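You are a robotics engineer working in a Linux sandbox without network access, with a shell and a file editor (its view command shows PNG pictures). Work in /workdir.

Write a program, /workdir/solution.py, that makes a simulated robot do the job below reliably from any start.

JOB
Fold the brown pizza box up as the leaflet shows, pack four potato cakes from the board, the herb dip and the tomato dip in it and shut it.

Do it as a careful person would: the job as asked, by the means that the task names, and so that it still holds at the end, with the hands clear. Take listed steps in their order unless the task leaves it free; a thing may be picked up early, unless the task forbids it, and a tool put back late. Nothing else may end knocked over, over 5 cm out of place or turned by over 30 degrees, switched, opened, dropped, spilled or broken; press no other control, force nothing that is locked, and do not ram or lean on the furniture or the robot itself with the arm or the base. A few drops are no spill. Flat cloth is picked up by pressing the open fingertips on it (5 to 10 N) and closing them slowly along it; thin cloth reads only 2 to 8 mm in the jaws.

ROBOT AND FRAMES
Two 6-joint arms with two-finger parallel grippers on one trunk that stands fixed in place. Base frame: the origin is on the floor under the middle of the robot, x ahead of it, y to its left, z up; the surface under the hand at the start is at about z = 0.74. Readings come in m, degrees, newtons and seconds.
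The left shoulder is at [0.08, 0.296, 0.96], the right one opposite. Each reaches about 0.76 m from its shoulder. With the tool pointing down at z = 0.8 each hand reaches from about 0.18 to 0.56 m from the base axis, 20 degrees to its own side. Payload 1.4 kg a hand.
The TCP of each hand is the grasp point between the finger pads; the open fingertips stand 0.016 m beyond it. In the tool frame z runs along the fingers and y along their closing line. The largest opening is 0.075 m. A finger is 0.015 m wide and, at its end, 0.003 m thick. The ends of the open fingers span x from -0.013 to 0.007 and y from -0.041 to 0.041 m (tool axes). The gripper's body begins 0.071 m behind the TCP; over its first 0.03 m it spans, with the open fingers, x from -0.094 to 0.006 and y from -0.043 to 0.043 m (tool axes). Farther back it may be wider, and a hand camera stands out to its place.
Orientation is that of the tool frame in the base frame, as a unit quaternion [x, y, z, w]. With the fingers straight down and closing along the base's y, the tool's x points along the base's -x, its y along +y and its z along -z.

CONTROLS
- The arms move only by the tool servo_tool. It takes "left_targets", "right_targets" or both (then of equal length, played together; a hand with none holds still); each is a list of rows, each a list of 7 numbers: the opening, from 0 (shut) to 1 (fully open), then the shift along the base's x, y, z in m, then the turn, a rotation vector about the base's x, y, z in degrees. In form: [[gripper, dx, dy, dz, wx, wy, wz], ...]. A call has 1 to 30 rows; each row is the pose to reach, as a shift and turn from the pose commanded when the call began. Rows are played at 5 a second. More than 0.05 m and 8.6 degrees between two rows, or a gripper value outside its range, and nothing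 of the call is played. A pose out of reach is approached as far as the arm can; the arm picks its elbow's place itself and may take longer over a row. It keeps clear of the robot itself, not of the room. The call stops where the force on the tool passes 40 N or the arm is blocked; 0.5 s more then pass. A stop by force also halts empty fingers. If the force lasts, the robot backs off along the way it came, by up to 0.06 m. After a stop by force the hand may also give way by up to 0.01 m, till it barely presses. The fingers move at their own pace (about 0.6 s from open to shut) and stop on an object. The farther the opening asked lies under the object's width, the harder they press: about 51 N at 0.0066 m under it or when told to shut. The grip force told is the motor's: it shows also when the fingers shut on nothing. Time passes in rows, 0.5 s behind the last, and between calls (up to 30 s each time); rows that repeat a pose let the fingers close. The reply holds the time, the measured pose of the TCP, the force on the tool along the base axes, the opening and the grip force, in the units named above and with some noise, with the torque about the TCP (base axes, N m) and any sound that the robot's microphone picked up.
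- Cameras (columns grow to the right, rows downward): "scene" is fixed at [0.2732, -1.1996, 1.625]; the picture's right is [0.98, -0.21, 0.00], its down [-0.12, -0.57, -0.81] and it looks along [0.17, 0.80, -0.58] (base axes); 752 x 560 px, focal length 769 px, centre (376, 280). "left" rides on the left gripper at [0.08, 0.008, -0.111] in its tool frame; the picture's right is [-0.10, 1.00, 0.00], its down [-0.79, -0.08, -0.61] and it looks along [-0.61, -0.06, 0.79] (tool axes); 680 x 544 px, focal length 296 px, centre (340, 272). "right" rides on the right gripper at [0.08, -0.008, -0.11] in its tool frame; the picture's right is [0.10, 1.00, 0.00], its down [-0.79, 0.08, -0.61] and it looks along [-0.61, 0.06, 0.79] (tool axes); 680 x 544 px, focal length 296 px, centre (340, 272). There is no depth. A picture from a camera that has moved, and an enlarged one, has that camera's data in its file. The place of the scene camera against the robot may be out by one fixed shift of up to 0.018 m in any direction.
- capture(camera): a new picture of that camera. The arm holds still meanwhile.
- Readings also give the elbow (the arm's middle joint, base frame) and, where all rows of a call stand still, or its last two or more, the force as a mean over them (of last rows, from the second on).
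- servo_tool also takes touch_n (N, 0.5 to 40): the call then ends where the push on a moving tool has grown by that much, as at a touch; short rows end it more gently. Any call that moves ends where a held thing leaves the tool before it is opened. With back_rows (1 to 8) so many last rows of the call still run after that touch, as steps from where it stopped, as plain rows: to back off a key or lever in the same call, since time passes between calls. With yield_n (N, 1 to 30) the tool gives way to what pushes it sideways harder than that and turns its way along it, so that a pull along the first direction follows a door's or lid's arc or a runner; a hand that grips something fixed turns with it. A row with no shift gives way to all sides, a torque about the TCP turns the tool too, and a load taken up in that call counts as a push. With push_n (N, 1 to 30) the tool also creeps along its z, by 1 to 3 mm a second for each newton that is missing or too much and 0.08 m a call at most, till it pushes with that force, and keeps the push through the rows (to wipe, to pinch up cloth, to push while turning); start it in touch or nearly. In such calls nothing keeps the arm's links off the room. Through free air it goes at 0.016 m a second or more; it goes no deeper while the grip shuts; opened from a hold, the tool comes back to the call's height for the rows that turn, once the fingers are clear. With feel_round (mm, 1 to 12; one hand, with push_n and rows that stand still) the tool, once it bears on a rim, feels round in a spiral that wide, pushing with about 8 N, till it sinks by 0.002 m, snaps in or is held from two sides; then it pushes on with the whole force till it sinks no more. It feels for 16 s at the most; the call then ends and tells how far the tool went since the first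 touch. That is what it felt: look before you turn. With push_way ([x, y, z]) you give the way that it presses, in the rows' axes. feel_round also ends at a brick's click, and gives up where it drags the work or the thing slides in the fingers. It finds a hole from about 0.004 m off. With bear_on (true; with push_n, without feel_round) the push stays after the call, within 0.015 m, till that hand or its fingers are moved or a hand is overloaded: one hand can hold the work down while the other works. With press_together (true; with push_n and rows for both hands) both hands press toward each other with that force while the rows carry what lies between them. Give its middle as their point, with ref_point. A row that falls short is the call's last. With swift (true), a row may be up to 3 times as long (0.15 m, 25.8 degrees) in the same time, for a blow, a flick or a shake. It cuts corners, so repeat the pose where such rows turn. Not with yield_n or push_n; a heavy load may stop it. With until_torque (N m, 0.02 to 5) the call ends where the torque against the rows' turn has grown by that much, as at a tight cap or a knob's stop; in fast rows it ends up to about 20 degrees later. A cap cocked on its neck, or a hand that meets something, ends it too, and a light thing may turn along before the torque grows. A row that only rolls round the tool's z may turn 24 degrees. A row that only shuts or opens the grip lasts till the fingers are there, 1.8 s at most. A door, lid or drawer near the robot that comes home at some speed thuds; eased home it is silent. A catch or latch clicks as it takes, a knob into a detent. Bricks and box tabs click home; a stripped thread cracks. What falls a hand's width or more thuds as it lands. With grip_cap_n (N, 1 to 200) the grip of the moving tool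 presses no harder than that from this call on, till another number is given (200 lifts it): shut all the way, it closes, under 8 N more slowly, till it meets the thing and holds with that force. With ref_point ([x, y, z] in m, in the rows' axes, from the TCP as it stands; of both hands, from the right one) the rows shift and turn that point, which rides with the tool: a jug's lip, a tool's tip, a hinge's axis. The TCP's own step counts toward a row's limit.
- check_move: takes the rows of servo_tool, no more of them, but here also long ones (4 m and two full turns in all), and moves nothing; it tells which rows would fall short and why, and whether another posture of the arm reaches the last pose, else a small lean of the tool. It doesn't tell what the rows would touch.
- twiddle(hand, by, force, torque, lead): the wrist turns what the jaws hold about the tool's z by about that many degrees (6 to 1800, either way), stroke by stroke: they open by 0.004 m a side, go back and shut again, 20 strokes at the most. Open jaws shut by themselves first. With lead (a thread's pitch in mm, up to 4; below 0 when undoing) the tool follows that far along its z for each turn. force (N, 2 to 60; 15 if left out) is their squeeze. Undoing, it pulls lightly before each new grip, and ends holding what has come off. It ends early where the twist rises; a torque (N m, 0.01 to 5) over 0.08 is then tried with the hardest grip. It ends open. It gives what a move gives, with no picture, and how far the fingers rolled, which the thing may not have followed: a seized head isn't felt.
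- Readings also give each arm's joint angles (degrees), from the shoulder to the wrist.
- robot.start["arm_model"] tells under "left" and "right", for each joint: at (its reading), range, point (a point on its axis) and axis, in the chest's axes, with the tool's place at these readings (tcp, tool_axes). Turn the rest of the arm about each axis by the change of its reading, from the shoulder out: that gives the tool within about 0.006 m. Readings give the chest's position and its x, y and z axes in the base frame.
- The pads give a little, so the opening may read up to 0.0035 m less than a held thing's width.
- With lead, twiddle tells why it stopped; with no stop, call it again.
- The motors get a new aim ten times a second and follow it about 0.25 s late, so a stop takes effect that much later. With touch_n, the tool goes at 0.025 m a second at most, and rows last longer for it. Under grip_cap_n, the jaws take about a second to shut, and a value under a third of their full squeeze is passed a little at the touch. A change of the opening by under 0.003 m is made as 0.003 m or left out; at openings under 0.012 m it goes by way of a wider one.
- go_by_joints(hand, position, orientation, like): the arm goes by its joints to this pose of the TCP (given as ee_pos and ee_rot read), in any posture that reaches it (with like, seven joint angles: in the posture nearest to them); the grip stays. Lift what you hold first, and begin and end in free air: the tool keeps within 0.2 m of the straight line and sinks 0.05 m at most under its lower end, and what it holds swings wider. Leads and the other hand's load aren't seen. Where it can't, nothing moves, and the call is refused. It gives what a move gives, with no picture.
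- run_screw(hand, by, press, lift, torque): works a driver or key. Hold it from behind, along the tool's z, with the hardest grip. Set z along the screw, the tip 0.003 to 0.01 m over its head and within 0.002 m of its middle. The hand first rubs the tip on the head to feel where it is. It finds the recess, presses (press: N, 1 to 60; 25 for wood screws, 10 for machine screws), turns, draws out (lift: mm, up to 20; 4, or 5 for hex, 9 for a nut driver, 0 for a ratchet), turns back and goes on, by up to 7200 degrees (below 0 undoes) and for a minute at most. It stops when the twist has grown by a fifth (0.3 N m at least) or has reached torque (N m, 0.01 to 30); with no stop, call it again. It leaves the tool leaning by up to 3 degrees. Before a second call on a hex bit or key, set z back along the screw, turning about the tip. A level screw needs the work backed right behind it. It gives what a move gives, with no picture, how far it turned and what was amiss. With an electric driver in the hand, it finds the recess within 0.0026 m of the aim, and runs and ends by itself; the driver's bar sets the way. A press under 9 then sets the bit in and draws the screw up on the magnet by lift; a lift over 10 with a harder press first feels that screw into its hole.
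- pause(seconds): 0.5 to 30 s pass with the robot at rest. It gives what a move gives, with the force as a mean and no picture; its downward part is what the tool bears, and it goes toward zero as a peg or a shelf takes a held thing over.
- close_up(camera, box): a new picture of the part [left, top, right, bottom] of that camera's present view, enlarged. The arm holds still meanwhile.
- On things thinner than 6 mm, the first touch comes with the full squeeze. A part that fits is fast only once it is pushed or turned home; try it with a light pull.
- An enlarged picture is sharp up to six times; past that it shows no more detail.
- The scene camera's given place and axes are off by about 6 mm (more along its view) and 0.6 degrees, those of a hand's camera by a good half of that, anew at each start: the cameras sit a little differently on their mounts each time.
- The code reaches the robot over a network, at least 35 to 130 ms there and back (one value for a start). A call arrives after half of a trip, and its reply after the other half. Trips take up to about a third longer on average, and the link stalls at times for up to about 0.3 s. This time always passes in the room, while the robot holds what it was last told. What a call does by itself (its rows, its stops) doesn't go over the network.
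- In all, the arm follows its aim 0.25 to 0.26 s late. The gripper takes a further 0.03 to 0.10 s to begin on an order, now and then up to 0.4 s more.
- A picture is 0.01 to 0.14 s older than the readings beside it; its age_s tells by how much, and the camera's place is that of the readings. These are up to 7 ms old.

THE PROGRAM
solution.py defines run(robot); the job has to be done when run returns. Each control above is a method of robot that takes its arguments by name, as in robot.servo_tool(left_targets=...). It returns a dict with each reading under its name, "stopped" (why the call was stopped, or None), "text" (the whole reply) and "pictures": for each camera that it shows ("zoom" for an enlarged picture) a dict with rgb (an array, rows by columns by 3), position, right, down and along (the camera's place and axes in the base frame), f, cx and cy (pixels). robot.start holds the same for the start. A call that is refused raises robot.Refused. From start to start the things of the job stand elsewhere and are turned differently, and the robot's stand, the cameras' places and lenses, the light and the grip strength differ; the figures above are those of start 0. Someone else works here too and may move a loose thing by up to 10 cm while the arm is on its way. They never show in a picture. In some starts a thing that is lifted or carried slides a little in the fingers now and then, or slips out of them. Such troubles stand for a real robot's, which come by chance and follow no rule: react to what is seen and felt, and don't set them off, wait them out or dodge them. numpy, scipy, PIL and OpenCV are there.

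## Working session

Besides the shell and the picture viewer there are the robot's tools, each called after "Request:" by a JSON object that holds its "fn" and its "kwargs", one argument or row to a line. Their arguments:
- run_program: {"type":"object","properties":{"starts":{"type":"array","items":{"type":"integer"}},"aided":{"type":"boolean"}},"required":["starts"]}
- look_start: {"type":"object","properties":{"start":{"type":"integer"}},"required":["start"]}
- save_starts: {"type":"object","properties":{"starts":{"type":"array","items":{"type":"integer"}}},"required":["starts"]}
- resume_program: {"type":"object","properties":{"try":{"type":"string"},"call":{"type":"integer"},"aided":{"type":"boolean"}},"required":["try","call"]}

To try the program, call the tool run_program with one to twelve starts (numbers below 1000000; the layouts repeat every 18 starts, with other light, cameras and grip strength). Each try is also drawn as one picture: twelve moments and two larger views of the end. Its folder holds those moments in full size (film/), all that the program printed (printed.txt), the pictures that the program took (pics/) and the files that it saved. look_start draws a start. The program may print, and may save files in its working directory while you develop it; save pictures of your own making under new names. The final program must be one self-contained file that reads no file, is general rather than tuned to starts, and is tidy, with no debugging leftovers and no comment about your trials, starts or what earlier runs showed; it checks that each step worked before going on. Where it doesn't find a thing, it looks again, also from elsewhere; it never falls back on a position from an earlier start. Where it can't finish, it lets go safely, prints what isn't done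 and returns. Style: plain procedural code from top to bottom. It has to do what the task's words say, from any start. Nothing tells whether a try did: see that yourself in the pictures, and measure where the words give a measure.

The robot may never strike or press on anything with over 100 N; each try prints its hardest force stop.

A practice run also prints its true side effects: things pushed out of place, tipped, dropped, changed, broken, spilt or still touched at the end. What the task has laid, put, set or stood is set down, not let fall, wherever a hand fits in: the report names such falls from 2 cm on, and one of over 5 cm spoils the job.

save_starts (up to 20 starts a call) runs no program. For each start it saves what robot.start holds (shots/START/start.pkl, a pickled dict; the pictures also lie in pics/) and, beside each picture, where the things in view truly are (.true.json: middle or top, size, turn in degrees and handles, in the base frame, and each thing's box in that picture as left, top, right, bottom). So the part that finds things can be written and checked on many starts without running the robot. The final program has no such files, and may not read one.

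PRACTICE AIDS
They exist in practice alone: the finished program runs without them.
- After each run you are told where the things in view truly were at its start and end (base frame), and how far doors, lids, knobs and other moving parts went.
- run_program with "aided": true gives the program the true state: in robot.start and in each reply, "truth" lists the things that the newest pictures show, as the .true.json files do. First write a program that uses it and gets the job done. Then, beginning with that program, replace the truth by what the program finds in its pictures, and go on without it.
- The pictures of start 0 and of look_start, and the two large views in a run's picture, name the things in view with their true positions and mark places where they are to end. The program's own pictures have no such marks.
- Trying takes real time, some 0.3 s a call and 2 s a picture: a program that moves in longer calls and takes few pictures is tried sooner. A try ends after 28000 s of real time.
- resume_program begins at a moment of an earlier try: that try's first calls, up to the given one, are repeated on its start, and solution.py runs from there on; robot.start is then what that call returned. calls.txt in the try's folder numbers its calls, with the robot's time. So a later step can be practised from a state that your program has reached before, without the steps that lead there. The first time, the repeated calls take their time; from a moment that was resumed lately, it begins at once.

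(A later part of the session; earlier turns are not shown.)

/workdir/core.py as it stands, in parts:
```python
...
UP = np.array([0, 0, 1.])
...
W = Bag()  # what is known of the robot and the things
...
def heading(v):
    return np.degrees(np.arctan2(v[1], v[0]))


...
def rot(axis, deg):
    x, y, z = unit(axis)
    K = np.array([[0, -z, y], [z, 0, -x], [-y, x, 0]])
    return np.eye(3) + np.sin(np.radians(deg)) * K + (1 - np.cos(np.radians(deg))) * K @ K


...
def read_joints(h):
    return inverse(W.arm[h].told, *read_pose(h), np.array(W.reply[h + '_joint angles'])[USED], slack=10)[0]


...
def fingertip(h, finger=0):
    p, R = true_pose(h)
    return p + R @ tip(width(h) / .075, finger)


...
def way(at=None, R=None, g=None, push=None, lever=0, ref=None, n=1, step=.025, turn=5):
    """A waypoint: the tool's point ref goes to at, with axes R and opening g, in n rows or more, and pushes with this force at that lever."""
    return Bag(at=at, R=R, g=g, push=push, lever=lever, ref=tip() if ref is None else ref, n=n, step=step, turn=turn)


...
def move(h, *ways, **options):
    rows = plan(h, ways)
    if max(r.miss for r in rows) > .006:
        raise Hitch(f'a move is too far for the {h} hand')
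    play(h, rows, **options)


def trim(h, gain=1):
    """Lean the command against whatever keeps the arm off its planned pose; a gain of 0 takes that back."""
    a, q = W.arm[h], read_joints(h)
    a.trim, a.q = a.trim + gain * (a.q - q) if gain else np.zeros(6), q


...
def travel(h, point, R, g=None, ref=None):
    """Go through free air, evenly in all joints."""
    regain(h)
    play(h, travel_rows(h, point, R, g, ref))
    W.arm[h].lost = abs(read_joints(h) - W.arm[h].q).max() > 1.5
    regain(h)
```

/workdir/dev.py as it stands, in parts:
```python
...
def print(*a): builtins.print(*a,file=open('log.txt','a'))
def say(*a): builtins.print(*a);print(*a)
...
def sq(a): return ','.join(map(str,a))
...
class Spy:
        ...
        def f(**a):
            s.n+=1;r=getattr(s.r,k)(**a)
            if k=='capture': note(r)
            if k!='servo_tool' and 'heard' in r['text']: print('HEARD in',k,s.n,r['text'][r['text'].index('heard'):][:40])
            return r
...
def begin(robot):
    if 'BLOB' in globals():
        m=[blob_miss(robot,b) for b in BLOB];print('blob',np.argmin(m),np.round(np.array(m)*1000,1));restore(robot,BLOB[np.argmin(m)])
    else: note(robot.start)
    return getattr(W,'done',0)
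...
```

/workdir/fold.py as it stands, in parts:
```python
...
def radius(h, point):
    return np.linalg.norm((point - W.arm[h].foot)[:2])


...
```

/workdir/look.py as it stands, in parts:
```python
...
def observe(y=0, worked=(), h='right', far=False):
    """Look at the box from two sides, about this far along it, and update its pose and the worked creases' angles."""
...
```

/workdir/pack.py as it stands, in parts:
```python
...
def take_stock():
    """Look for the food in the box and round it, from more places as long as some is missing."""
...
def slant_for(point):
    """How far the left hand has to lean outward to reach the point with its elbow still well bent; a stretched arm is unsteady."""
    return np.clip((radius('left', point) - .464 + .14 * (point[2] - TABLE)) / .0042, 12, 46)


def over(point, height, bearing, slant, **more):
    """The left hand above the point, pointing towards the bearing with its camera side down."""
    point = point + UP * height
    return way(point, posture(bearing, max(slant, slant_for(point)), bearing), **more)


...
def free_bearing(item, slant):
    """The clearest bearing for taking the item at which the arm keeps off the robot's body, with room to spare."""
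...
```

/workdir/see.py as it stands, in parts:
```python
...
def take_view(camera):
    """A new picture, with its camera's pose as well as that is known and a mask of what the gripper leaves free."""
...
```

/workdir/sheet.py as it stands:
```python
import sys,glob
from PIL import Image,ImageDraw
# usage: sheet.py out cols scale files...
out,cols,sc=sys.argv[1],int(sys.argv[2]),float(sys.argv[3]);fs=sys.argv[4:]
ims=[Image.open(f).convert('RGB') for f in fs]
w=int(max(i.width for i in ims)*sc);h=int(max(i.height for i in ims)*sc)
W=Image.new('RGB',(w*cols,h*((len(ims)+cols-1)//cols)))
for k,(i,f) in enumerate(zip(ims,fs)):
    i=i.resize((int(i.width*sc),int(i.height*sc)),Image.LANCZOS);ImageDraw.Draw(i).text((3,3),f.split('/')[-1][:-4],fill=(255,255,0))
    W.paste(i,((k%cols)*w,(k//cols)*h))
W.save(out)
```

Request:
{"fn": "resume_program", "kwargs": {
  "try": "143_start115",
  "call": 1279,
  "aided": true
}}

```text
start 115: the program ran to its end; ended at 2320 s after 146 calls; force stops 0; side effects: potato cake broken; cake board is still touched; picture: runs/146_start115/film.png
truly, at the start (base frame, m): brown pizza box middle [0.503, -0.127, 0.741], turned 165.0 degrees; potato cake middle [0.532, 0.292, 0.758], turned 98.0 degrees; brown pizza box inside top [0.502, -0.129, 0.743], turned 165.0 degrees; potato cake middle [0.503, 0.211, 0.758], turned 28.0 degrees; potato cake middle [0.584, 0.178, 0.758], turned -112.0 degrees; potato cake middle [0.614, 0.259, 0.758], turned -42.0 degrees; herb dip middle [0.418, 0.243, 0.761], turned 68.0 degrees; tomato dip middle [0.45, 0.323, 0.761], turned 68.0 degrees; brown pizza box right side middle [0.384, -0.096, 0.741], turned to 0.0 degrees (shut 90.0, open 0.0); board middle [0.516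, 0.251, 0.744], turned 68.0 degrees; brown pizza box right front ear middle [0.417, 0.027, 0.741], turned to -0.0 degrees (shut 90.0, open 0.0); brown pizza box right back ear middle [0.352, -0.218, 0.741], turned to 0.0 degrees (shut 90.0, open 0.0); brown pizza box front wall middle [0.535, -0.004, 0.741], turned to -0.0 degrees (shut 90.0, open 0.0); brown pizza box back wall middle [0.47, -0.25, 0.741], turned to -0.0 degrees (shut 90.0, open 0.0); brown pizza box right lid wing middle [0.329, -0.343, 0.741], turned to 0.0 degrees (shut 90.0, open 0.0); brown pizza box wall top middle [0.543, 0.024, 0.741], turned to -0.0 degrees (shut 90.0, open 0.0)
truly, at the end (base frame, m): brown pizza box middle [0.39, -0.082, 0.741], turned -179.0 degrees; potato cake middle [0.421, -0.085, 0.753], turned -30.0 degrees; brown pizza box inside top [0.39, -0.084, 0.743], turned -179.0 degrees; potato cake middle [0.35, -0.083, 0.753], turned 29.0 degrees; potato cake middle [0.594, 0.177, 0.758], turned -117.0 degrees; potato cake middle [0.615, 0.255, 0.758], turned -42.0 degrees; herb dip middle [0.425, -0.139, 0.756], turned 7.0 degrees; tomato dip middle [0.353, -0.14, 0.756], turned -5.0 degrees; board middle [0.517, 0.247, 0.744], turned 68.0 degrees; brown pizza box lid flap middle [0.395, -0.396, 0.887], turned to 51.7 degrees (shut 90.0, open 0.0); brown pizza box wall top middle [0.389, 0.016, 0.792], turned to 91.9 degrees (shut 90.0, open 0.0); brown pizza box inner wall middle [0.389, 0.013, 0.767], turned to 87.3 degrees (shut 90.0, open 0.0); brown pizza box right lid wing middle [0.302, -0.305, 0.837], turned to 91.1 degrees (shut 90.0, open 0.0); brown pizza box left side middle [0.487, -0.081, 0.767], turned to 89.4 degrees (shut 90.0, open 0.0); brown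 pizza box lid middle [0.394, -0.31, 0.817], turned to -0.8 degrees (shut 90.0, open 0.0); brown pizza box left lid wing middle [0.485, -0.302, 0.836], turned to 93.6 degrees (shut 90.0, open 0.0)
truly, parts that move: brown pizza box right side turns from 90 (shut) to 0 (open) degrees: 0 at the start, 0 to 0 on the way, 0 at the end; brown pizza box right front ear turns from 90 (shut) to 0 (open) degrees: -0 at the start, -0 to -0 on the way, -0 at the end; brown pizza box right back ear turns from 90 (shut) to 0 (open) degrees: 0 at the start, 0 to 0 on the way, 0 at the end; brown pizza box front wall turns from 90 (shut) to 0 (open) degrees: -0 at the start, -0 to -0 on the way, -0 at the end; brown pizza box back wall turns from 90 (shut) to 0 (open) degrees: -0 at the start, -0 to -0 on the way, -0 at the end; brown pizza box right lid wing turns from 90 (shut) to 0 (open) degrees: 0 at the start, 0 to 91.1 on the way, 91.1 at the end; brown pizza box wall top turns from 90 (shut) to 0 (open) degrees: -0 at the start, -0 to 91.9 on the way, 91.9 at the end; brown pizza box lid flap turns from 90 (shut) to 0 (open) degrees: 51.7 at the start, 51.7 to 51.7 on the way, 51.7 at the end
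0 2 43.3/2.7 44.4/2.0 44.0/1.8 44.0/2.1 44.4/1.7 44.4/1.8 44.0/1.2 41.1/4.4 44.4/2.0 44.4/1.9 44.4/1.4 44.4/1.8
0 2.5 42.2/3.4 41.4/3.0 42.2/3.2 44.4/1.3 41.1/4.8 42.2/3.1 42.2/2.9 44.0/0.8 44.4/2.4 44.4/1.5 44.4/1.9 41.1/4.2
0 3 40.3/4.7 42.2/3.3 42.2/3.4 42.2/3.8 41.1/4.4 40.3/5.0 44.0/1.8 40.3/5.3 40.3/4.2 40.7/5.5 44.0/2.1 40.7/4.8
30 2 44.0/1.1 44.4/1.5 44.4/1.8 44.4/2.1 44.4/1.6 44.4/2.0 44.4/1.5 44.4/1.5 44.4/1.3 44.4/1.8 44.4/1.9 44.0/2.0
30 3 42.2/3.6 40.3/4.8 42.2/2.8 42.2/3.1 42.2/3.5 42.2/3.3 40.3/4.9 34.4/19.4 35.5/4.8 35.2/4.5 35.5/4.2 35.2/4.8
0 3.5 35.9/3.3 35.9/3.7 35.9/3.8 35.5/3.8 35.5/3.1 35.5/4.0 35.5/3.1 35.9/3.4 35.9/2.8 35.5/3.3 33.7/6.2 35.9/3.7
```

```bash
cd /workdir && cat > solution.py <<'E'
def run(robot):
    def go(w, n, dz=0, **k):
        return robot.servo_tool(left_targets=[[w / 75, 0, 0, dz * min(1, (i + 1) / 2), 0, 0, 0] for i in range(n)], **k)
    def s(r):
        return f"{r['left_gripper_width']*1000:.1f}/{r['left_finger_force']}" + ('!' if r['stopped'] else '')
    r = go(75, 4, -.014)
    for w, back in ((45, 75), (44, 75), (43, 75), (43, 52), (42, 75), (42, 52), (41, 52)):
        out = []
        go(back, 3, grip_cap_n=200)
        for rep in range(14):
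            out.append(s(go(w, 5, grip_cap_n=200)))
            go(back, 3)
        print(w, back, *out)
    r = robot.capture(camera='left')
E
```

```text
(no output)
```

Request:
{"fn": "resume_program", "kwargs": {
  "try": "143_start115",
  "call": 1279
}}

```text
start 115: the program ran to its end; ended at 2139 s after 205 calls; force stops 0; side effects: potato cake broken; picture: runs/147_start115/film.png
truly, at the start (base frame, m): brown pizza box middle [0.503, -0.127, 0.741], turned 165.0 degrees; potato cake middle [0.532, 0.292, 0.758], turned 98.0 degrees; brown pizza box inside top [0.502, -0.129, 0.743], turned 165.0 degrees; potato cake middle [0.503, 0.211, 0.758], turned 28.0 degrees; potato cake middle [0.584, 0.178, 0.758], turned -112.0 degrees; potato cake middle [0.614, 0.259, 0.758], turned -42.0 degrees; herb dip middle [0.418, 0.243, 0.761], turned 68.0 degrees; tomato dip middle [0.45, 0.323, 0.761], turned 68.0 degrees; brown pizza box right side middle [0.384, -0.096, 0.741], turned to 0.0 degrees (shut 90.0, open 0.0); board middle [0.516, 0.251, 0.744], turned 68.0 degrees; brown pizza box right front ear middle [0.417, 0.027, 0.741], turned to -0.0 degrees (shut 90.0, open 0.0); brown pizza box right back ear middle [0.352, -0.218, 0.741], turned to 0.0 degrees (shut 90.0, open 0.0); brown pizza box front wall middle [0.535, -0.004, 0.741], turned to -0.0 degrees (shut 90.0, open 0.0); brown pizza box back wall middle [0.47, -0.25, 0.741], turned to -0.0 degrees (shut 90.0, open 0.0); brown pizza box right lid wing middle [0.329, -0.343, 0.741], turned to 0.0 degrees (shut 90.0, open 0.0); brown pizza box wall top middle [0.543, 0.024, 0.741], turned to -0.0 degrees (shut 90.0, open 0.0)
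truly, at the end (base frame, m): brown pizza box middle [0.39, -0.082, 0.741], turned -179.0 degrees; potato cake middle [0.421, -0.085, 0.753], turned -30.0 degrees; brown pizza box inside top [0.39, -0.084, 0.743], turned -179.0 degrees; potato cake middle [0.35, -0.083, 0.753], turned 29.0 degrees; potato cake middle [0.59, 0.179, 0.758], turned -117.0 degrees; potato cake middle [0.614, 0.258, 0.758], turned -42.0 degrees; herb dip middle [0.425, -0.139, 0.756], turned 7.0 degrees; tomato dip middle [0.353, -0.14, 0.756], turned -5.0 degrees; board middle [0.516, 0.251, 0.744], turned 68.0 degrees; brown pizza box lid flap middle [0.395, -0.396, 0.887], turned to 51.7 degrees (shut 90.0, open 0.0); brown pizza box wall top middle [0.389, 0.016, 0.792], turned to 91.9 degrees (shut 90.0, open 0.0); brown pizza box inner wall middle [0.389, 0.013, 0.767], turned to 87.3 degrees (shut 90.0, open 0.0); brown pizza box right lid wing middle [0.302, -0.305, 0.837], turned to 91.1 degrees (shut 90.0, open 0.0); brown pizza box left side middle [0.487, -0.081, 0.767], turned to 89.4 degrees (shut 90.0, open 0.0); brown pizza box lid middle [0.394, -0.31, 0.817], turned to -0.8 degrees (shut 90.0, open 0.0); brown pizza box left lid wing middle [0.485, -0.302, 0.836], turned to 93.6 degrees (shut 90.0, open 0.0)
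truly, parts that move: brown pizza box right side turns from 90 (shut) to 0 (open) degrees: 0 at the start, 0 to 0 on the way, 0 at the end; brown pizza box right front ear turns from 90 (shut) to 0 (open) degrees: -0 at the start, -0 to -0 on the way, -0 at the end; brown pizza box right back ear turns from 90 (shut) to 0 (open) degrees: 0 at the start, 0 to 0 on the way, 0 at the end; brown pizza box front wall turns from 90 (shut) to 0 (open) degrees: -0 at the start, -0 to -0 on the way, -0 at the end; brown pizza box back wall turns from 90 (shut) to 0 (open) degrees: -0 at the start, -0 to -0 on the way, -0 at the end; brown pizza box right lid wing turns from 90 (shut) to 0 (open) degrees: 0 at the start, 0 to 91.1 on the way, 91.1 at the end; brown pizza box wall top turns from 90 (shut) to 0 (open) degrees: -0 at the start, -0 to 91.9 on the way, 91.9 at the end; brown pizza box lid flap turns from 90 (shut) to 0 (open) degrees: 51.7 at the start, 51.7 to 51.7 on the way, 51.7 at the end
45 75 44.8/2.0! 45.1/1.2! 45.1/0.7 45.1/1.4 45.1/1.4 45.1/1.5 45.1/1.0 45.1/1.4 45.1/1.5 45.1/1.4 45.1/0.5 45.1/1.3 45.1/1.1 45.1/1.2
44 75 44.4/1.3 44.4/1.5 44.4/1.9 44.4/1.7 44.4/1.2 44.4/1.5 44.4/1.6 44.4/1.5 44.4/1.8 44.4/1.5 44.4/1.4 44.4/1.5 44.4/1.4 44.4/0.8
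43 75 41.1/3.6! 42.2/2.6! 42.5/2.3! 42.2/2.6! 43.3/2.2 42.5/2.3! 42.9/1.6! 42.5/2.6! 42.9/2.0! 41.4/3.4! 42.2/2.5! 43.3/1.2 41.4/2.8! 42.9/2.1!
43 52 43.3/1.9 41.4/2.8! 41.1/3.5! 43.3/2.0 35.2/10.9! 41.4/1.5 41.4/1.7 41.4/1.5 41.4/1.7 42.9/2.2 43.3/1.7 44.0/0.1 42.9/1.7 41.4/0.9
42 75 42.5/2.6 42.2/1.2 42.2/1.6 42.5/1.5 42.2/1.8 42.2/1.1 42.2/0.7 42.2/1.0 42.2/0.4 42.2/0.4 42.2/1.3 42.2/1.5 42.2/1.5 42.2/1.4
42 52 42.2/1.4 41.1/2.6 41.1/1.8! 42.2/1.6 40.7/1.5! 41.8/1.6! 41.1/1.7! 41.1/1.7! 42.2/1.7 41.1/2.2! 42.2/1.3! 41.1/1.0 42.5/2.2 41.1/1.4!
41 52 41.1/1.3 40.7/1.5! 41.1/1.4! 41.1/1.7 40.3/1.9! 39.6/2.5! 40.7/1.3! 41.1/0.9! 40.0/1.7! 41.4/1.8 40.7/1.8! 41.1/1.0! 41.1/2.1 40.3/2.1!
```

```bash
cd /workdir && cat > solution.py <<'E'
import numpy as np
def run(robot):
    def go(w, n, dz=0, **k):
        return robot.servo_tool(left_targets=[[w / 75, 0, 0, dz * min(1, (i + 1) / 2), 0, 0, 0] for i in range(n)], **k)
    def s(r):
        return f"{r['left_gripper_width']*1000:.1f}/{r['left_finger_force']}" + ('!' if r['stopped'] else '')
    def cake():
        r = robot.capture(camera='left')
        t = min([t for t in r['truth'] if 'cake' in t['name']], key=lambda t: np.linalg.norm(np.subtract(t['centre'], r['left_ee_pos'])))
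        return f"{t['centre']} t{t['tilt']} ee{r['left_ee_pos']}"
    print(s(robot.pause(seconds=1)), cake())
    r = go(75, 4, -.012)
    print(cake())
    for w in (54, 52, 50, 49, 48, 47, 46, 45, 44):
        a = s(go(w, 5, grip_cap_n=200))
        b = s(robot.pause(seconds=.5))
        c = s(go(w, 4, .02))
        print(w, a, b, c, cake())
        go(w, 4, -.02)
        go(70, 3)
E
python sheet.py /tmp/s.png 3 0.9 runs/145_start115/pics/*left.png runs/144_start115/pics/*left.png
```

```text
(no output)
```

View /tmp/s.png

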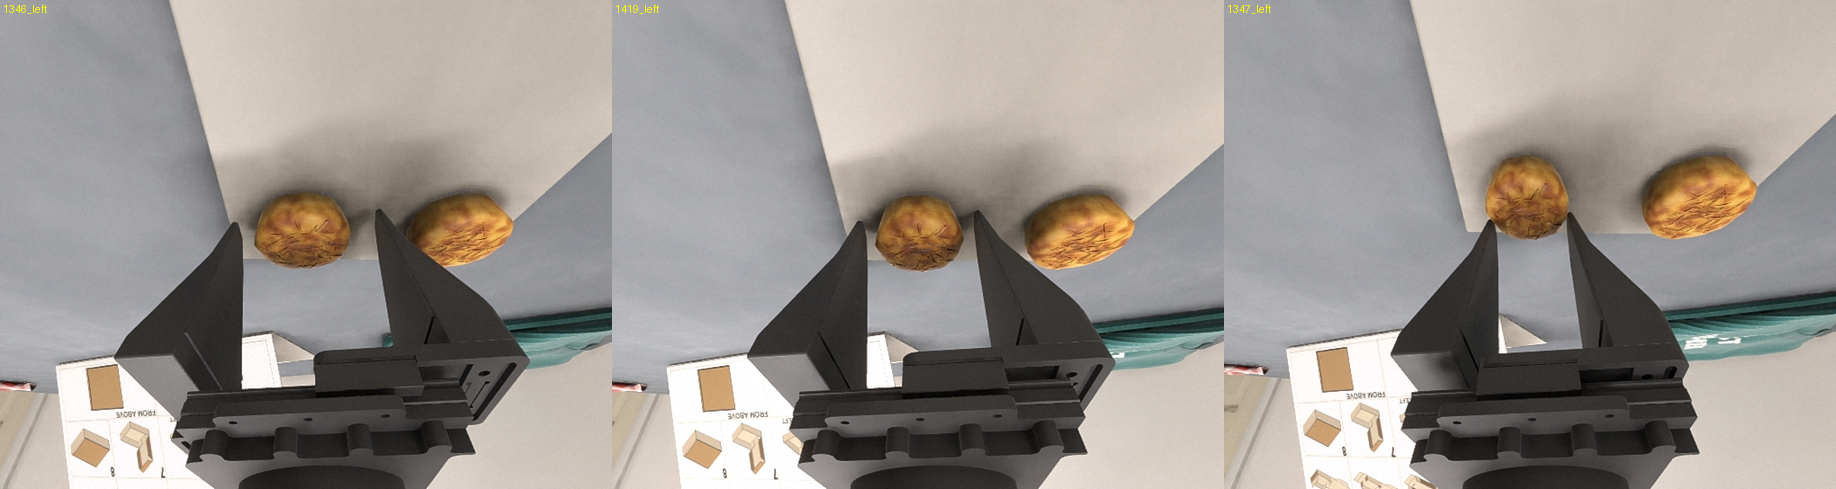

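Request:
{"fn": "resume_program", "kwargs": {
  "try": "143_start115",
  "call": 1279,
  "aided": true
}}

```text
start 115: the program crashed; ended at 1838 s after 2 calls; force stops 0; side effects: none; picture: runs/148_start115/film.png
truly, at the start (base frame, m): brown pizza box middle [0.503, -0.127, 0.741], turned 165.0 degrees; potato cake middle [0.532, 0.292, 0.758], turned 98.0 degrees; brown pizza box inside top [0.502, -0.129, 0.743], turned 165.0 degrees; potato cake middle [0.503, 0.211, 0.758], turned 28.0 degrees; potato cake middle [0.584, 0.178, 0.758], turned -112.0 degrees; potato cake middle [0.614, 0.259, 0.758], turned -42.0 degrees; herb dip middle [0.418, 0.243, 0.761], turned 68.0 degrees; tomato dip middle [0.45, 0.323, 0.761], turned 68.0 degrees; brown pizza box right side middle [0.384, -0.096, 0.741], turned to 0.0 degrees (shut 90.0, open 0.0); board middle [0.516, 0.251, 0.744], turned 68.0 degrees; brown pizza box right front ear middle [0.417, 0.027, 0.741], turned to -0.0 degrees (shut 90.0, open 0.0); brown pizza box right back ear middle [0.352, -0.218, 0.741], turned to 0.0 degrees (shut 90.0, open 0.0); brown pizza box front wall middle [0.535, -0.004, 0.741], turned to -0.0 degrees (shut 90.0, open 0.0); brown pizza box back wall middle [0.47, -0.25, 0.741], turned to -0.0 degrees (shut 90.0, open 0.0); brown pizza box right lid wing middle [0.329, -0.343, 0.741], turned to 0.0 degrees (shut 90.0, open 0.0); brown pizza box wall top middle [0.543, 0.024, 0.741], turned to -0.0 degrees (shut 90.0, open 0.0)
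truly, at the end (base frame, m): brown pizza box middle [0.39, -0.082, 0.741], turned -179.0 degrees; potato cake middle [0.421, -0.085, 0.753], turned -30.0 degrees; brown pizza box inside top [0.39, -0.084, 0.743], turned -179.0 degrees; potato cake middle [0.35, -0.083, 0.753], turned 29.0 degrees; potato cake middle [0.584, 0.178, 0.758], turned -112.0 degrees; potato cake middle [0.614, 0.259, 0.758], turned -42.0 degrees; herb dip middle [0.425, -0.139, 0.756], turned 7.0 degrees; tomato dip middle [0.353, -0.14, 0.756], turned -5.0 degrees; board middle [0.516, 0.251, 0.744], turned 68.0 degrees; brown pizza box lid flap middle [0.395, -0.396, 0.887], turned to 51.7 degrees (shut 90.0, open 0.0); brown pizza box wall top middle [0.389, 0.016, 0.792], turned to 91.9 degrees (shut 90.0, open 0.0); brown pizza box inner wall middle [0.389, 0.013, 0.767], turned to 87.3 degrees (shut 90.0, open 0.0); brown pizza box right lid wing middle [0.302, -0.305, 0.837], turned to 91.1 degrees (shut 90.0, open 0.0); brown pizza box left side middle [0.487, -0.081, 0.767], turned to 89.4 degrees (shut 90.0, open 0.0); brown pizza box lid middle [0.394, -0.31, 0.817], turned to -0.8 degrees (shut 90.0, open 0.0); brown pizza box left lid wing middle [0.485, -0.302, 0.836], turned to 93.6 degrees (shut 90.0, open 0.0)
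truly, parts that move: brown pizza box right side turns from 90 (shut) to 0 (open) degrees: 0 at the start, 0 to 0 on the way, 0 at the end; brown pizza box right front ear turns from 90 (shut) to 0 (open) degrees: -0 at the start, -0 to -0 on the way, -0 at the end; brown pizza box right back ear turns from 90 (shut) to 0 (open) degrees: 0 at the start, 0 to 0 on the way, 0 at the end; brown pizza box front wall turns from 90 (shut) to 0 (open) degrees: -0 at the start, -0 to -0 on the way, -0 at the end; brown pizza box back wall turns from 90 (shut) to 0 (open) degrees: -0 at the start, -0 to -0 on the way, -0 at the end; brown pizza box right lid wing turns from 90 (shut) to 0 (open) degrees: 0 at the start, 0 to 91.1 on the way, 91.1 at the end; brown pizza box wall top turns from 90 (shut) to 0 (open) degrees: -0 at the start, -0 to 91.9 on the way, 91.9 at the end; brown pizza box lid flap turns from 90 (shut) to 0 (open) degrees: 51.7 at the start, 51.7 to 51.7 on the way, 51.7 at the end
Traceback (most recent call last):
  File "solution.py", line 11, in run
    print(s(robot.pause(seconds=1)), cake())
                                     ~~~~^^
  File "solution.py", line 9, in cake
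    t = min([t for t in r['truth'] if 'cake' in t['name']], key=lambda t: np.linalg.norm(np.subtract(t['centre'], r['left_ee_pos'])))
  File "solution.py", line 9, in <lambda>
    t = min([t for t in r['truth'] if 'cake' in t['name']], key=lambda t: np.linalg.norm(np.subtract(t['centre'], r['left_ee_pos'])))
                                                                                                                  ~^^^^^^^^^^^^^^^
KeyError: 'left_ee_pos'
```

```bash
cd /workdir && cat > solution.py <<'E'
import numpy as np
def run(robot):
    L = {}
    def go(w, n, dz=0, **k):
        return robot.servo_tool(left_targets=[[w / 75, 0, 0, dz * min(1, (i + 1) / 2), 0, 0, 0] for i in range(n)], **k)
    def s(r):
        L['p'] = r['left_ee_pos']
        return f"{r['left_gripper_width']*1000:.1f}/{r['left_finger_force']}" + ('!' if r['stopped'] else '')
    def cake():
        r = robot.capture(camera='left')
        t = min([t for t in r['truth'] if 'cake' in t['name']], key=lambda t: np.linalg.norm(np.subtract(t['centre'], L['p'])))
        return f"{t['centre']} t{t['tilt']} ee{L['p']}"
    print(robot.start['left_ee_pos'], robot.start['left_joint angles'])
    for k in range(3):
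        r = robot.pause(seconds=.5)
        print(s(r), r['left_ee_pos'], r['left_joint angles'])
    print(s(go(75, 4, -.012)), cake())
    for w in (54, 52, 50, 49, 48, 47, 46, 45, 44):
        a = s(go(w, 5, grip_cap_n=200))
        b = s(robot.pause(seconds=.5))
        c = s(go(w, 4, .02))
        print(w, a, b, c, cake())
        go(w, 4, -.02)
        go(70, 3)
E
```

```text
(no output)
```

Request:
{"fn": "resume_program", "kwargs": {
  "try": "143_start115",
  "call": 1279,
  "aided": true
}}

```text
start 115: the program ran to its end; ended at 1904 s after 59 calls; force stops 0; side effects: none; picture: runs/149_start115/film.png
truly, at the start (base frame, m): brown pizza box middle [0.503, -0.127, 0.741], turned 165.0 degrees; potato cake middle [0.532, 0.292, 0.758], turned 98.0 degrees; brown pizza box inside top [0.502, -0.129, 0.743], turned 165.0 degrees; potato cake middle [0.503, 0.211, 0.758], turned 28.0 degrees; potato cake middle [0.584, 0.178, 0.758], turned -112.0 degrees; potato cake middle [0.614, 0.259, 0.758], turned -42.0 degrees; herb dip middle [0.418, 0.243, 0.761], turned 68.0 degrees; tomato dip middle [0.45, 0.323, 0.761], turned 68.0 degrees; brown pizza box right side middle [0.384, -0.096, 0.741], turned to 0.0 degrees (shut 90.0, open 0.0); board middle [0.516, 0.251, 0.744], turned 68.0 degrees; brown pizza box right front ear middle [0.417, 0.027, 0.741], turned to -0.0 degrees (shut 90.0, open 0.0); brown pizza box right back ear middle [0.352, -0.218, 0.741], turned to 0.0 degrees (shut 90.0, open 0.0); brown pizza box front wall middle [0.535, -0.004, 0.741], turned to -0.0 degrees (shut 90.0, open 0.0); brown pizza box back wall middle [0.47, -0.25, 0.741], turned to -0.0 degrees (shut 90.0, open 0.0); brown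 pizza box right lid wing middle [0.329, -0.343, 0.741], turned to 0.0 degrees (shut 90.0, open 0.0); brown pizza box wall top middle [0.543, 0.024, 0.741], turned to -0.0 degrees (shut 90.0, open 0.0)
truly, at the end (base frame, m): brown pizza box middle [0.39, -0.082, 0.741], turned -179.0 degrees; potato cake middle [0.421, -0.085, 0.753], turned -30.0 degrees; brown pizza box inside top [0.39, -0.084, 0.743], turned -179.0 degrees; potato cake middle [0.35, -0.083, 0.753], turned 29.0 degrees; potato cake middle [0.576, 0.179, 0.758], turned -117.0 degrees; potato cake middle [0.614, 0.259, 0.758], turned -42.0 degrees; herb dip middle [0.425, -0.139, 0.756], turned 7.0 degrees; tomato dip middle [0.353, -0.14, 0.756], turned -5.0 degrees; board middle [0.516, 0.251, 0.744], turned 68.0 degrees; brown pizza box lid flap middle [0.395, -0.396, 0.887], turned to 51.7 degrees (shut 90.0, open 0.0); brown pizza box wall top middle [0.389, 0.016, 0.792], turned to 91.9 degrees (shut 90.0, open 0.0); brown pizza box inner wall middle [0.389, 0.013, 0.767], turned to 87.3 degrees (shut 90.0, open 0.0); brown pizza box left side middle [0.487, -0.081, 0.767], turned to 89.4 degrees (shut 90.0, open 0.0); brown pizza box right lid wing middle [0.302, -0.305, 0.837], turned to 91.1 degrees (shut 90.0, open 0.0); brown pizza box lid middle [0.394, -0.31, 0.817], turned to -0.8 degrees (shut 90.0, open 0.0); brown pizza box left lid wing middle [0.485, -0.302, 0.836], turned to 93.6 degrees (shut 90.0, open 0.0)
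truly, parts that move: brown pizza box right side turns from 90 (shut) to 0 (open) degrees: 0 at the start, 0 to 0 on the way, 0 at the end; brown pizza box right front ear turns from 90 (shut) to 0 (open) degrees: -0 at the start, -0 to -0 on the way, -0 at the end; brown pizza box right back ear turns from 90 (shut) to 0 (open) degrees: 0 at the start, 0 to 0 on the way, 0 at the end; brown pizza box front wall turns from 90 (shut) to 0 (open) degrees: -0 at the start, -0 to -0 on the way, -0 at the end; brown pizza box back wall turns from 90 (shut) to 0 (open) degrees: -0 at the start, -0 to -0 on the way, -0 at the end; brown pizza box right lid wing turns from 90 (shut) to 0 (open) degrees: 0 at the start, 0 to 91.1 on the way, 91.1 at the end; brown pizza box wall top turns from 90 (shut) to 0 (open) degrees: -0 at the start, -0 to 91.9 on the way, 91.9 at the end; brown pizza box lid flap turns from 90 (shut) to 0 (open) degrees: 51.7 at the start, 51.7 to 51.7 on the way, 51.7 at the end
[0.5741, 0.1837, 0.7804] [12.8, 63.9, 0.0, 51.9, 48.4, 89.1, -4.6]
74.7/0.1 [0.5742, 0.1836, 0.7805] [12.8, 63.9, 0.0, 51.8, 48.4, 89.1, -4.6]
74.7/0.1 [0.5743, 0.1835, 0.7805] [12.8, 63.9, 0.0, 51.8, 48.4, 89.1, -4.6]
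74.7/0.0 [0.5744, 0.1834, 0.7805] [12.9, 63.9, 0.0, 51.8, 48.4, 89.1, -4.6]
74.7/0.0 [0.584, 0.178, 0.758] t0 ee[0.5775, 0.1827, 0.7707]
54 53.6/0.0 53.6/0.1 53.6/0.1 [0.584, 0.178, 0.758] t0 ee[0.5753, 0.1822, 0.7737]
52 51.4/0.0 51.4/0.0 51.4/0.0 [0.584, 0.178, 0.758] t0 ee[0.5741, 0.1815, 0.7735]
50 49.6/0.0 49.6/0.2 49.6/0.1 [0.584, 0.178, 0.758] t0 ee[0.5758, 0.181, 0.7736]
49 48.8/1.6 48.8/1.3 48.8/0.3 [0.58, 0.178, 0.761] t1 ee[0.5777, 0.18, 0.7766]
48 47.7/0.6 47.7/0.5 47.7/0.6 [0.584, 0.177, 0.758] t0 ee[0.5814, 0.1789, 0.7764]
47 47.0/0.5! 47.0/0.7 47.0/0.7 [0.578, 0.179, 0.758] t0 ee[0.5766, 0.1805, 0.7763]
46 46.2/0.7 46.2/1.0 45.9/0.9 [0.578, 0.179, 0.758] t0 ee[0.5783, 0.1808, 0.7769]
45 43.7/1.2! 43.7/1.7 43.7/1.2 [0.573, 0.18, 0.759] t0 ee[0.5728, 0.1815, 0.7785]
44 44.0/2.0! 44.0/0.9 44.0/1.4 [0.573, 0.18, 0.758] t0 ee[0.5728, 0.1816, 0.7781]
```

```bash
cd /workdir && cat e0.py mk.sh final.sh main.py; grep MARK runs/141_start39/log.txt; ls runs/141_start39/st*.pkl | tr '\n' ' '; grep -n "def posture" -A12 *.py | grep -v solution | head -30; grep -n "def radius" -A5 fold.py look.py
```

```text
HIDE+=['ear','wall top','inner']
_pk=pack
def pack():
    HIDE.extend(['wall','side','wing','flap'])
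    try: _pk()
    finally: del HIDE[-4:]
STEPS['packing']=pack
_pr=press_rim
def press_rim(x):
    t=W.reply['clock']
    _pr(x)
    print('rim%.0fs'%(W.reply['clock']-t))
#!/bin/bash
# mk.sh driver.py [state.pkl ...]
cat core.py see.py look.py fold.py front.py lid.py pack.py main.py dev.py "$1" > solution.py
shift
if [ -n "$1" ]; then python -c "
import zlib,base64,sys;print('BLOB=%r'%[base64.b64encode(zlib.compress(open(f,'rb').read())).decode() for f in sys.argv[1:]])" "$@" >> solution.py; fi
cat >> solution.py <<'Y'
_run=run
def run(robot):
    try: _run(Spy(robot))
    except Failed as e: say('FAILED',e)
Y
python -c "import ast;ast.parse(open('solution.py').read())"
#!/bin/bash
cat core.py see.py look.py fold.py front.py lid.py pack.py main.py | grep -v '#DEV' > solution.py
python - <<'P'
import ast,builtins,collections
src=open('solution.py').read();t=ast.parse(src)
top=set()
for n in t.body:
    if isinstance(n,(ast.FunctionDef,ast.ClassDef)): top.add(n.name)
    elif isinstance(n,ast.Assign): top|={x.id for g in n.targets for x in ast.walk(g) if isinstance(x,ast.Name)}
    elif isinstance(n,(ast.Import,ast.ImportFrom)): top|={(a.asname or a.name) for a in n.names}
loads=collections.Counter(x.id for x in ast.walk(t) if isinstance(x,ast.Name) and isinstance(x.ctx,ast.Load))
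print('unused top:',[n for n in top if not loads[n] and n!='run'])
for f in t.body:
    if isinstance(f,ast.FunctionDef):
        st={x.id for x in ast.walk(f) if isinstance(x,ast.Name) and isinstance(x.ctx,ast.Store)}|{x.arg for x in ast.walk(f) if isinstance(x,ast.arg)}|{x.name for x in ast.walk(f) if isinstance(x,(ast.FunctionDef,ast.ExceptHandler)) and x is not f and x.name}
        ld={x.id for x in ast.walk(f) if isinstance(x,ast.Name) and isinstance(x.ctx,ast.Load)}
        if st-ld-{'_','attempt'}: print(f.name,'unused',st-ld-{'_','attempt'})
        if ld-st-top-set(dir(builtins)): print(f.name,'UNDEFINED',ld-st-top-set(dir(builtins)))
        sh={n for n in st&top}
        if sh: print(f.name,'shadows',sh)
print(len(src.splitlines()),'lines, longest',max(map(len,src.splitlines())))
P


# ---------------------------------------------------------------- the job

def clear_of_food(y, distance):
    """This y for the box's middle, or one that keeps it so far from all the food."""
    return min([y] + [f.at[1] - distance for f in W.food])


def fold_sides():
    """Stand the sides up. The inner wall is given a slight lift first, for the fingers to get under it later."""
    y = clear_of_food(-.28, .305)
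    raise_flap('inner wall', y, 22, 18)
    for name in ('near side', 'far side'):
        raise_flap(name, y, 80.5, 74)


def fold_ears():
    for name in ('far front ear', 'far back ear', 'near front ear', 'near back ear'):
        fold_ear(name, clear_of_food(-.28, .305))


def fold_front():
    x = max(.39, W.edge + .06)
    raise_front(x, clear_of_food(-.28, .305))
    latch_front(x, clear_of_food(-.2, .22))


def fold_lid():
    """Turn the wings and the flap in while the table still backs the lid, then raise the back wall."""
    y = clear_of_food(-.09, .178)
    for name, goal, least in (('near wing', 89, 85), ('far wing', 89, 85), ('flap', 44, 40)):
        raise_flap(name, y, goal, least)
    mark('wings')  #DEV
    raise_lid(*W.packing_place)


def look_round():
    survey()
    gauge();print('edge',round(W.edge,3))  #DEV
    take_stock()
    W.board = cv2.convexHull(np.float32([f.at[:2] for f in W.food]))
    W.packing_place = packing_place()


STEPS = {'finding the box and the food': look_round, 'folding the sides up': fold_sides, 'folding the ears in': fold_ears,
         'folding the front wall': fold_front, 'folding the lid': fold_lid, 'packing': pack, 'shutting the box': shut_lid}


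def carry_out(step):
    """Give a step three tries, looking at the box anew in between."""
    for attempt in range(3):
        if try_to(step):
            return
        if step is not look_round:
            try_to(observe, -.1, (), 'left')
    raise Failed('the arms are hindered')


def run(robot):
    set_up(robot)
    to_do = list(STEPS)
    del to_do[:begin(robot)]  #DEV
    try:
        while to_do:
            carry_out(STEPS[to_do[0]])
            W.done = len(STEPS) - len(to_do) + 1;mark(to_do[0])  #DEV
            to_do.pop(0)
        print('The box is folded, packed and shut.')
    except (Failed, robot.Refused) as reason:
        say('FAILED', reason)  #DEV
        print(f'Not done: {", ".join(to_do)} ({reason}).')
    with suppress(robot.Refused):
        let_go()
        for h in HANDS:
            try_to(park, h)
MARK finding the box and the food 80 108
MARK folding the sides up 428 659
MARK folding the ears in 526 817
MARK folding the front wall 671 984
MARK wings 962 1424
MARK folding the lid 1015 1514
runs/141_start39/st1013.pkl runs/141_start39/st1015.pkl runs/141_start39/st1021.pkl runs/141_start39/st1033.pkl runs/141_start39/st1050.pkl runs/141_start39/st1062.pkl runs/141_start39/st1087.pkl runs/141_start39/st1099.pkl runs/141_start39/st110.pkl runs/141_start39/st1117.pkl runs/141_start39/st1142.pkl runs/141_start39/st1154.pkl runs/141_start39/st1178.pkl runs/141_start39/st1190.pkl runs/141_start39/st1208.pkl runs/141_start39/st1232.pkl runs/141_start39/st1244.pkl runs/141_start39/st126.pkl runs/141_start39/st1268.pkl runs/141_start39/st1280.pkl runs/141_start39/st1305.pkl runs/141_start39/st1317.pkl runs/141_start39/st1335.pkl runs/141_start39/st1359.pkl runs/141_start39/st1371.pkl runs/141_start39/st1395.pkl runs/141_start39/st1407.pkl runs/141_start39/st142.pkl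 runs/141_start39/st1432.pkl runs/141_start39/st1459.pkl runs/141_start39/st158.pkl runs/141_start39/st176.pkl runs/141_start39/st194.pkl runs/141_start39/st208.pkl runs/141_start39/st226.pkl runs/141_start39/st244.pkl runs/141_start39/st268.pkl runs/141_start39/st284.pkl runs/141_start39/st308.pkl runs/141_start39/st324.pkl runs/141_start39/st342.pkl runs/141_start39/st360.pkl runs/141_start39/st376.pkl runs/141_start39/st394.pkl runs/141_start39/st410.pkl runs/141_start39/st428.pkl runs/141_start39/st446.pkl runs/141_start39/st462.pkl runs/141_start39/st478.pkl runs/141_start39/st496.pkl runs/141_start39/st510.pkl runs/141_start39/st526.pkl runs/141_start39/st540.pkl runs/141_start39/st584.pkl runs/141_start39/st600.pkl runs/141_start39/st640.pkl runs/141_start39/st671.pkl runs/141_start39/st685.pkl runs/141_start39/st701.pkl runs/141_start39/st717.pkl runs/141_start39/st733.pkl runs/141_start39/st749.pkl runs/141_start39/st771.pkl runs/141_start39/st785.pkl runs/141_start39/st80.pkl runs/141_start39/st801.pkl runs/141_start39/st818.pkl runs/141_start39/st832.pkl runs/141_start39/st848.pkl runs/141_start39/st864.pkl runs/141_start39/st878.pkl runs/141_start39/st900.pkl runs/141_start39/st914.pkl runs/141_start39/st930.pkl runs/141_start39/st946.pkl runs/141_start39/st96.pkl runs/141_start39/st962.pkl runs/141_start39/st978.pkl look.py:17:def posture(bearing, tilt, roll):
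look.py-18-    return rot(np.cross(rot(UP, bearing)[:, 0], UP), tilt) @ rot(UP, roll) @ DOWN
look.py-19-
look.py-20-
look.py-21-def on_box(x, y, z=0):
look.py-22-    return W.box.c + W.box.B @ [x, y, z]
look.py-23-
look.py-24-
look.py-25-def upright(h, point, roll=0, easy=.44):
look.py-26-    """The hand rolled so far from the arm's own direction, and upright unless it has to lean forward to reach the point."""
look.py-27-    offset = (point - W.arm[h].foot)[:2]
look.py-28-    return posture(heading(offset), np.clip((np.linalg.norm(offset) - easy) / .0035, 0, 38), heading(offset) + roll)
look.py-29-
fold.py:44:def radius(h, point):
fold.py-45-    return np.linalg.norm((point - W.arm[h].foot)[:2])
fold.py-46-
fold.py-47-
fold.py-48-def drag(start, end, press=8):
fold.py-49-    """Press the shut fingertips on the card and draw it along."""
```

```bash
cd /workdir && cat > e24.py <<'E'
def run(robot):
    begin(robot)
    observe(0, ['lid'], 'left')
    take_stock()
    a=W.arm['left']
    def err(t,item,h,bearing):
        e=rot(UP, bearing).T @ (fingertip('left') - item.at - UP * h) * 1000
        say('  ',t,sq(e.round().astype(int)),'dq',sq((read_joints('left')-a.q).round(1)),'slip',sq(a.slip.round(1)),'el %.0f'%a.q[2])
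    for item in sorted(W.food,key=lambda f:-radius('left',f.at))[:4]:
        for extra in (0,6):
            slant=slant_for(item.at)+extra
            bearing=free_bearing(item,slant)
            say(item.kind,item.at[:2],'r %.3f s%.0f b%.0f'%(radius('left',item.at),slant,bearing-heading(item.at-a.foot)))
            goal=over(item.at,.1,bearing,slant,g=1);travel('left',goal.at,goal.R,1)
            move('left',over(item.at,.04,bearing,slant),way(n=2))
            move('left', over(item.at, .04, bearing, slant), over(item.at, .025, bearing, slant, step=.012), way(n=2))
            err('e1',item,.025,bearing)
            trim('left')
            move('left', over(item.at, .007, bearing, slant, step=.009), way(n=2))
            err('e2',item,.007,bearing)
            move('left',way(n=6))
            err('e3',item,.007,bearing)
            take_view('left')
            trim('left',0)
            move('left',over(item.at,.1,bearing,slant))
E
./mk.sh e24.py runs/141_start39/st1015.pkl
```

```text
(no output)
```

Request:
{"fn": "resume_program", "kwargs": {
  "try": "141_start39",
  "call": 1015,
  "aided": true
}}

```text
start 39: the program ran to its end; ended at 1622 s after 130 calls; force stops 1, the hardest at 40 N; side effects: none; picture: runs/150_start39/film.png
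truly, at the start (base frame, m): brown pizza box middle [0.457, -0.194, 0.741], turned 170.0 degrees; potato cake middle [0.482, 0.121, 0.758], turned -156.0 degrees; brown pizza box inside top [0.457, -0.195, 0.743], turned 170.0 degrees; potato cake middle [0.421, 0.182, 0.758], turned 134.0 degrees; potato cake middle [0.485, 0.242, 0.758], turned -86.0 degrees; potato cake middle [0.546, 0.181, 0.758], turned -16.0 degrees; herb dip middle [0.55, 0.305, 0.761], turned -46.0 degrees; tomato dip middle [0.609, 0.243, 0.761], turned -46.0 degrees; brown pizza box right front ear middle [0.359, -0.047, 0.741], turned to -0.0 degrees (shut 90.0, open 0.0); brown pizza box right side middle [0.337, -0.173, 0.741], turned to 0.0 degrees (shut 90.0, open 0.0); board middle [0.516, 0.213, 0.744], turned -46.0 degrees; brown pizza box front wall middle [0.479, -0.068, 0.741], turned to -0.0 degrees (shut 90.0, open 0.0); brown pizza box wall top middle [0.484, -0.04, 0.741], turned to -0.0 degrees (shut 90.0, open 0.0); brown pizza box inner wall middle [0.489, -0.012, 0.741], turned to 0.0 degrees (shut 90.0, open 0.0); brown pizza box right back ear middle [0.316, -0.298, 0.741], turned to 0.0 degrees (shut 90.0, open 0.0); brown pizza box back wall middle [0.436, -0.319, 0.741], turned to -0.0 degrees (shut 90.0, open 0.0)
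truly, at the end (base frame, m): brown pizza box middle [0.386, -0.086, 0.741], turned -180.0 degrees; potato cake middle [0.482, 0.121, 0.758], turned -156.0 degrees; potato cake middle [0.421, 0.182, 0.758], turned 134.0 degrees; potato cake middle [0.485, 0.242, 0.758], turned -86.0 degrees; potato cake middle [0.546, 0.181, 0.758], turned -16.0 degrees; tomato dip middle [0.562, 0.243, 0.761], turned -41.0 degrees; board middle [0.516, 0.213, 0.744], turned -46.0 degrees; brown pizza box wall top middle [0.386, 0.012, 0.793], turned to 85.2 degrees (shut 90.0, open 0.0); brown pizza box front wall middle [0.386, 0.016, 0.767], turned to 89.5 degrees (shut 90.0, open 0.0); brown pizza box inner wall middle [0.386, 0.009, 0.768], turned to 93.9 degrees (shut 90.0, open 0.0); brown pizza box lid flap middle [0.389, -0.401, 0.888], turned to 48.3 degrees (shut 90.0, open 0.0); brown pizza box left side middle [0.483, -0.085, 0.767], turned to 89.0 degrees (shut 90.0, open 0.0); brown pizza box right lid wing middle [0.296, -0.308, 0.837], turned to 90.4 degrees (shut 90.0, open 0.0); brown pizza box lid middle [0.388, -0.314, 0.818], turned to -0.8 degrees (shut 90.0, open 0.0); brown pizza box left back ear middle [0.455, -0.185, 0.768], turned to 87.3 degrees (shut 90.0, open 0.0); brown pizza box back wall middle [0.387, -0.21, 0.755], turned to 31.6 degrees (shut 90.0, open 0.0)
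truly, parts that move: brown pizza box right front ear turns from 90 (shut) to 0 (open) degrees: -0 at the start, -0.7 to 164.3 on the way, 89.6 at the end; brown pizza box right side turns from 90 (shut) to 0 (open) degrees: 0 at the start, 0 to 129.4 on the way, 90 at the end; brown pizza box front wall turns from 90 (shut) to 0 (open) degrees: -0 at the start, -1.7 to 90.7 on the way, 89.5 at the end; brown pizza box wall top turns from 90 (shut) to 0 (open) degrees: -0 at the start, -0 to 85.8 on the way, 85.2 at the end; brown pizza box inner wall turns from 90 (shut) to 0 (open) degrees: 0 at the start, -0.8 to 121.2 on the way, 93.9 at the end; brown pizza box right back ear turns from 90 (shut) to 0 (open) degrees: 0 at the start, -0.6 to 162.5 on the way, 88.1 at the end; brown pizza box back wall turns from 90 (shut) to 0 (open) degrees: -0 at the start, -1.1 to 90.5 on the way, 31.6 at the end; brown pizza box right lid wing turns from 90 (shut) to 0 (open) degrees: 0 at the start, 0 to 125.8 on the way, 90.4 at the end
tomato dip [0.611 0.243] r 0.554 s22 b0
   e1 1,3,2 dq -0.1,-0.3,0.2,-0.2,0.6,0.4 slip -0.7,1.0,0.3,-1.0,1.0,1.0 el 55
   e2 4,-4,2 dq 0.2,0.2,-0.7,-0.1,-0.7,-0.5 slip 0.6,1.0,-1.0,-1.0,-1.0,-1.0 el 54
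   e3 4,-4,2 dq 0.2,0.3,-0.8,-0.1,-0.7,-0.5 slip 0.6,1.0,-1.0,-1.0,-1.0,-1.0 el 54
tomato dip [0.611 0.243] r 0.554 s28 b0
   e1 1,2,3 dq -0.1,-0.4,0.3,-0.3,0.2,0.5 slip -0.7,1.0,1.0,-1.0,1.0,1.0 el 67
   e2 0,-2,1 dq 0.2,-0.1,0.2,-0.2,-0.2,-0.8 slip 1.0,1.0,1.0,-1.0,-1.0,-1.0 el 68
   e3 0,-2,0 dq 0.2,-0.2,0.3,-0.3,-0.1,-0.7 slip 1.0,1.0,1.0,-1.0,-1.0,-1.0 el 68
cake [0.549 0.182] r 0.503 s12 b0
   e1 0,-1,2 dq 0.1,-0.6,0.8,-0.5,-0.2,0.1 slip 1.0,1.0,1.0,-1.0,-0.6,0.1 el 56
   e2 1,0,5 dq 0.1,-0.4,-0.3,0.5,0.1,-0.2 slip 0.2,1.0,1.0,-1.0,1.0,-0.9 el 58
   e3 1,0,3 dq 0.1,-0.3,-0.1,0.1,0.1,-0.2 slip 0.2,1.0,1.0,-1.0,1.0,-0.9 el 58
cake [0.549 0.182] r 0.503 s18 b0
   e1 0,-1,2 dq -0.0,-0.5,0.5,-0.4,-0.2,0.6 slip -0.5,1.0,1.0,-1.0,-0.8,1.0 el 71
   e2 1,1,4 dq 0.0,-0.5,0.0,0.2,0.2,-0.6 slip 0.1,1.0,1.0,-1.0,1.0,-0.9 el 72
   e3 1,1,3 dq 0.1,-0.2,-0.2,0.1,0.2,-0.6 slip 0.1,1.0,1.0,-1.0,1.0,-0.9 el 72
herb dip [0.552 0.306] r 0.492 s12 b0
   e1 1,6,1 dq -0.6,-0.5,0.6,-0.7,0.4,0.2 slip -0.8,1.0,1.0,-1.0,1.0,1.0 el 62
   e2 -1,1,10 dq 0.0,-0.9,-0.6,1.7,0.1,-0.9 slip 1.0,1.0,1.0,-1.0,-1.0,-1.0 el 64
   e3 0,0,9 dq 0.1,-0.7,-0.8,1.7,0.1,-0.8 slip 1.0,1.0,1.0,-1.0,-1.0,-1.0 el 64
herb dip [0.552 0.306] r 0.492 s18 b0
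   e1 2,-1,1 dq -0.0,-0.1,0.1,-0.4,-0.3,0.6 slip 0.1,1.0,1.0,-1.0,-0.9,1.0 el 75
   e2 0,4,2 dq -0.0,-0.5,0.4,-0.1,0.8,-1.0 slip 0.6,1.0,1.0,-1.0,1.0,-1.0 el 77
   e3 0,4,2 dq -0.0,-0.5,0.4,-0.2,0.8,-1.2 slip 0.6,1.0,1.0,-1.0,1.0,-1.0 el 77
cake [0.484 0.121] r 0.460 s12 b0
   e1 0,-6,1 dq 0.5,-0.4,0.6,-0.4,-0.7,-0.2 slip 1.0,1.0,1.0,-1.0,-0.8,-0.1 el 77
   e2 0,5,1 dq -0.3,-0.1,-0.1,0.2,1.0,0.6 slip -0.9,1.0,1.0,-1.0,1.0,1.0 el 79
   e3 -1,5,1 dq -0.3,-0.1,0.0,0.2,1.0,0.6 slip -0.9,1.0,1.0,-1.0,1.0,1.0 el 79
cake [0.484 0.121] r 0.460 s18 b0
   e1 1,-1,1 dq 0.1,-0.1,0.0,-0.1,-0.2,-0.3 slip 1.0,1.0,1.0,-1.0,-0.8,0.2 el 88
   e2 0,1,0 dq 0.0,0.2,-0.4,0.4,0.4,0.5 slip 0.3,1.0,1.0,-1.0,1.0,1.0 el 89
   e3 0,1,0 dq -0.0,0.1,-0.3,0.4,0.4,0.5 slip 0.3,1.0,1.0,-1.0,1.0,1.0 el 89
```

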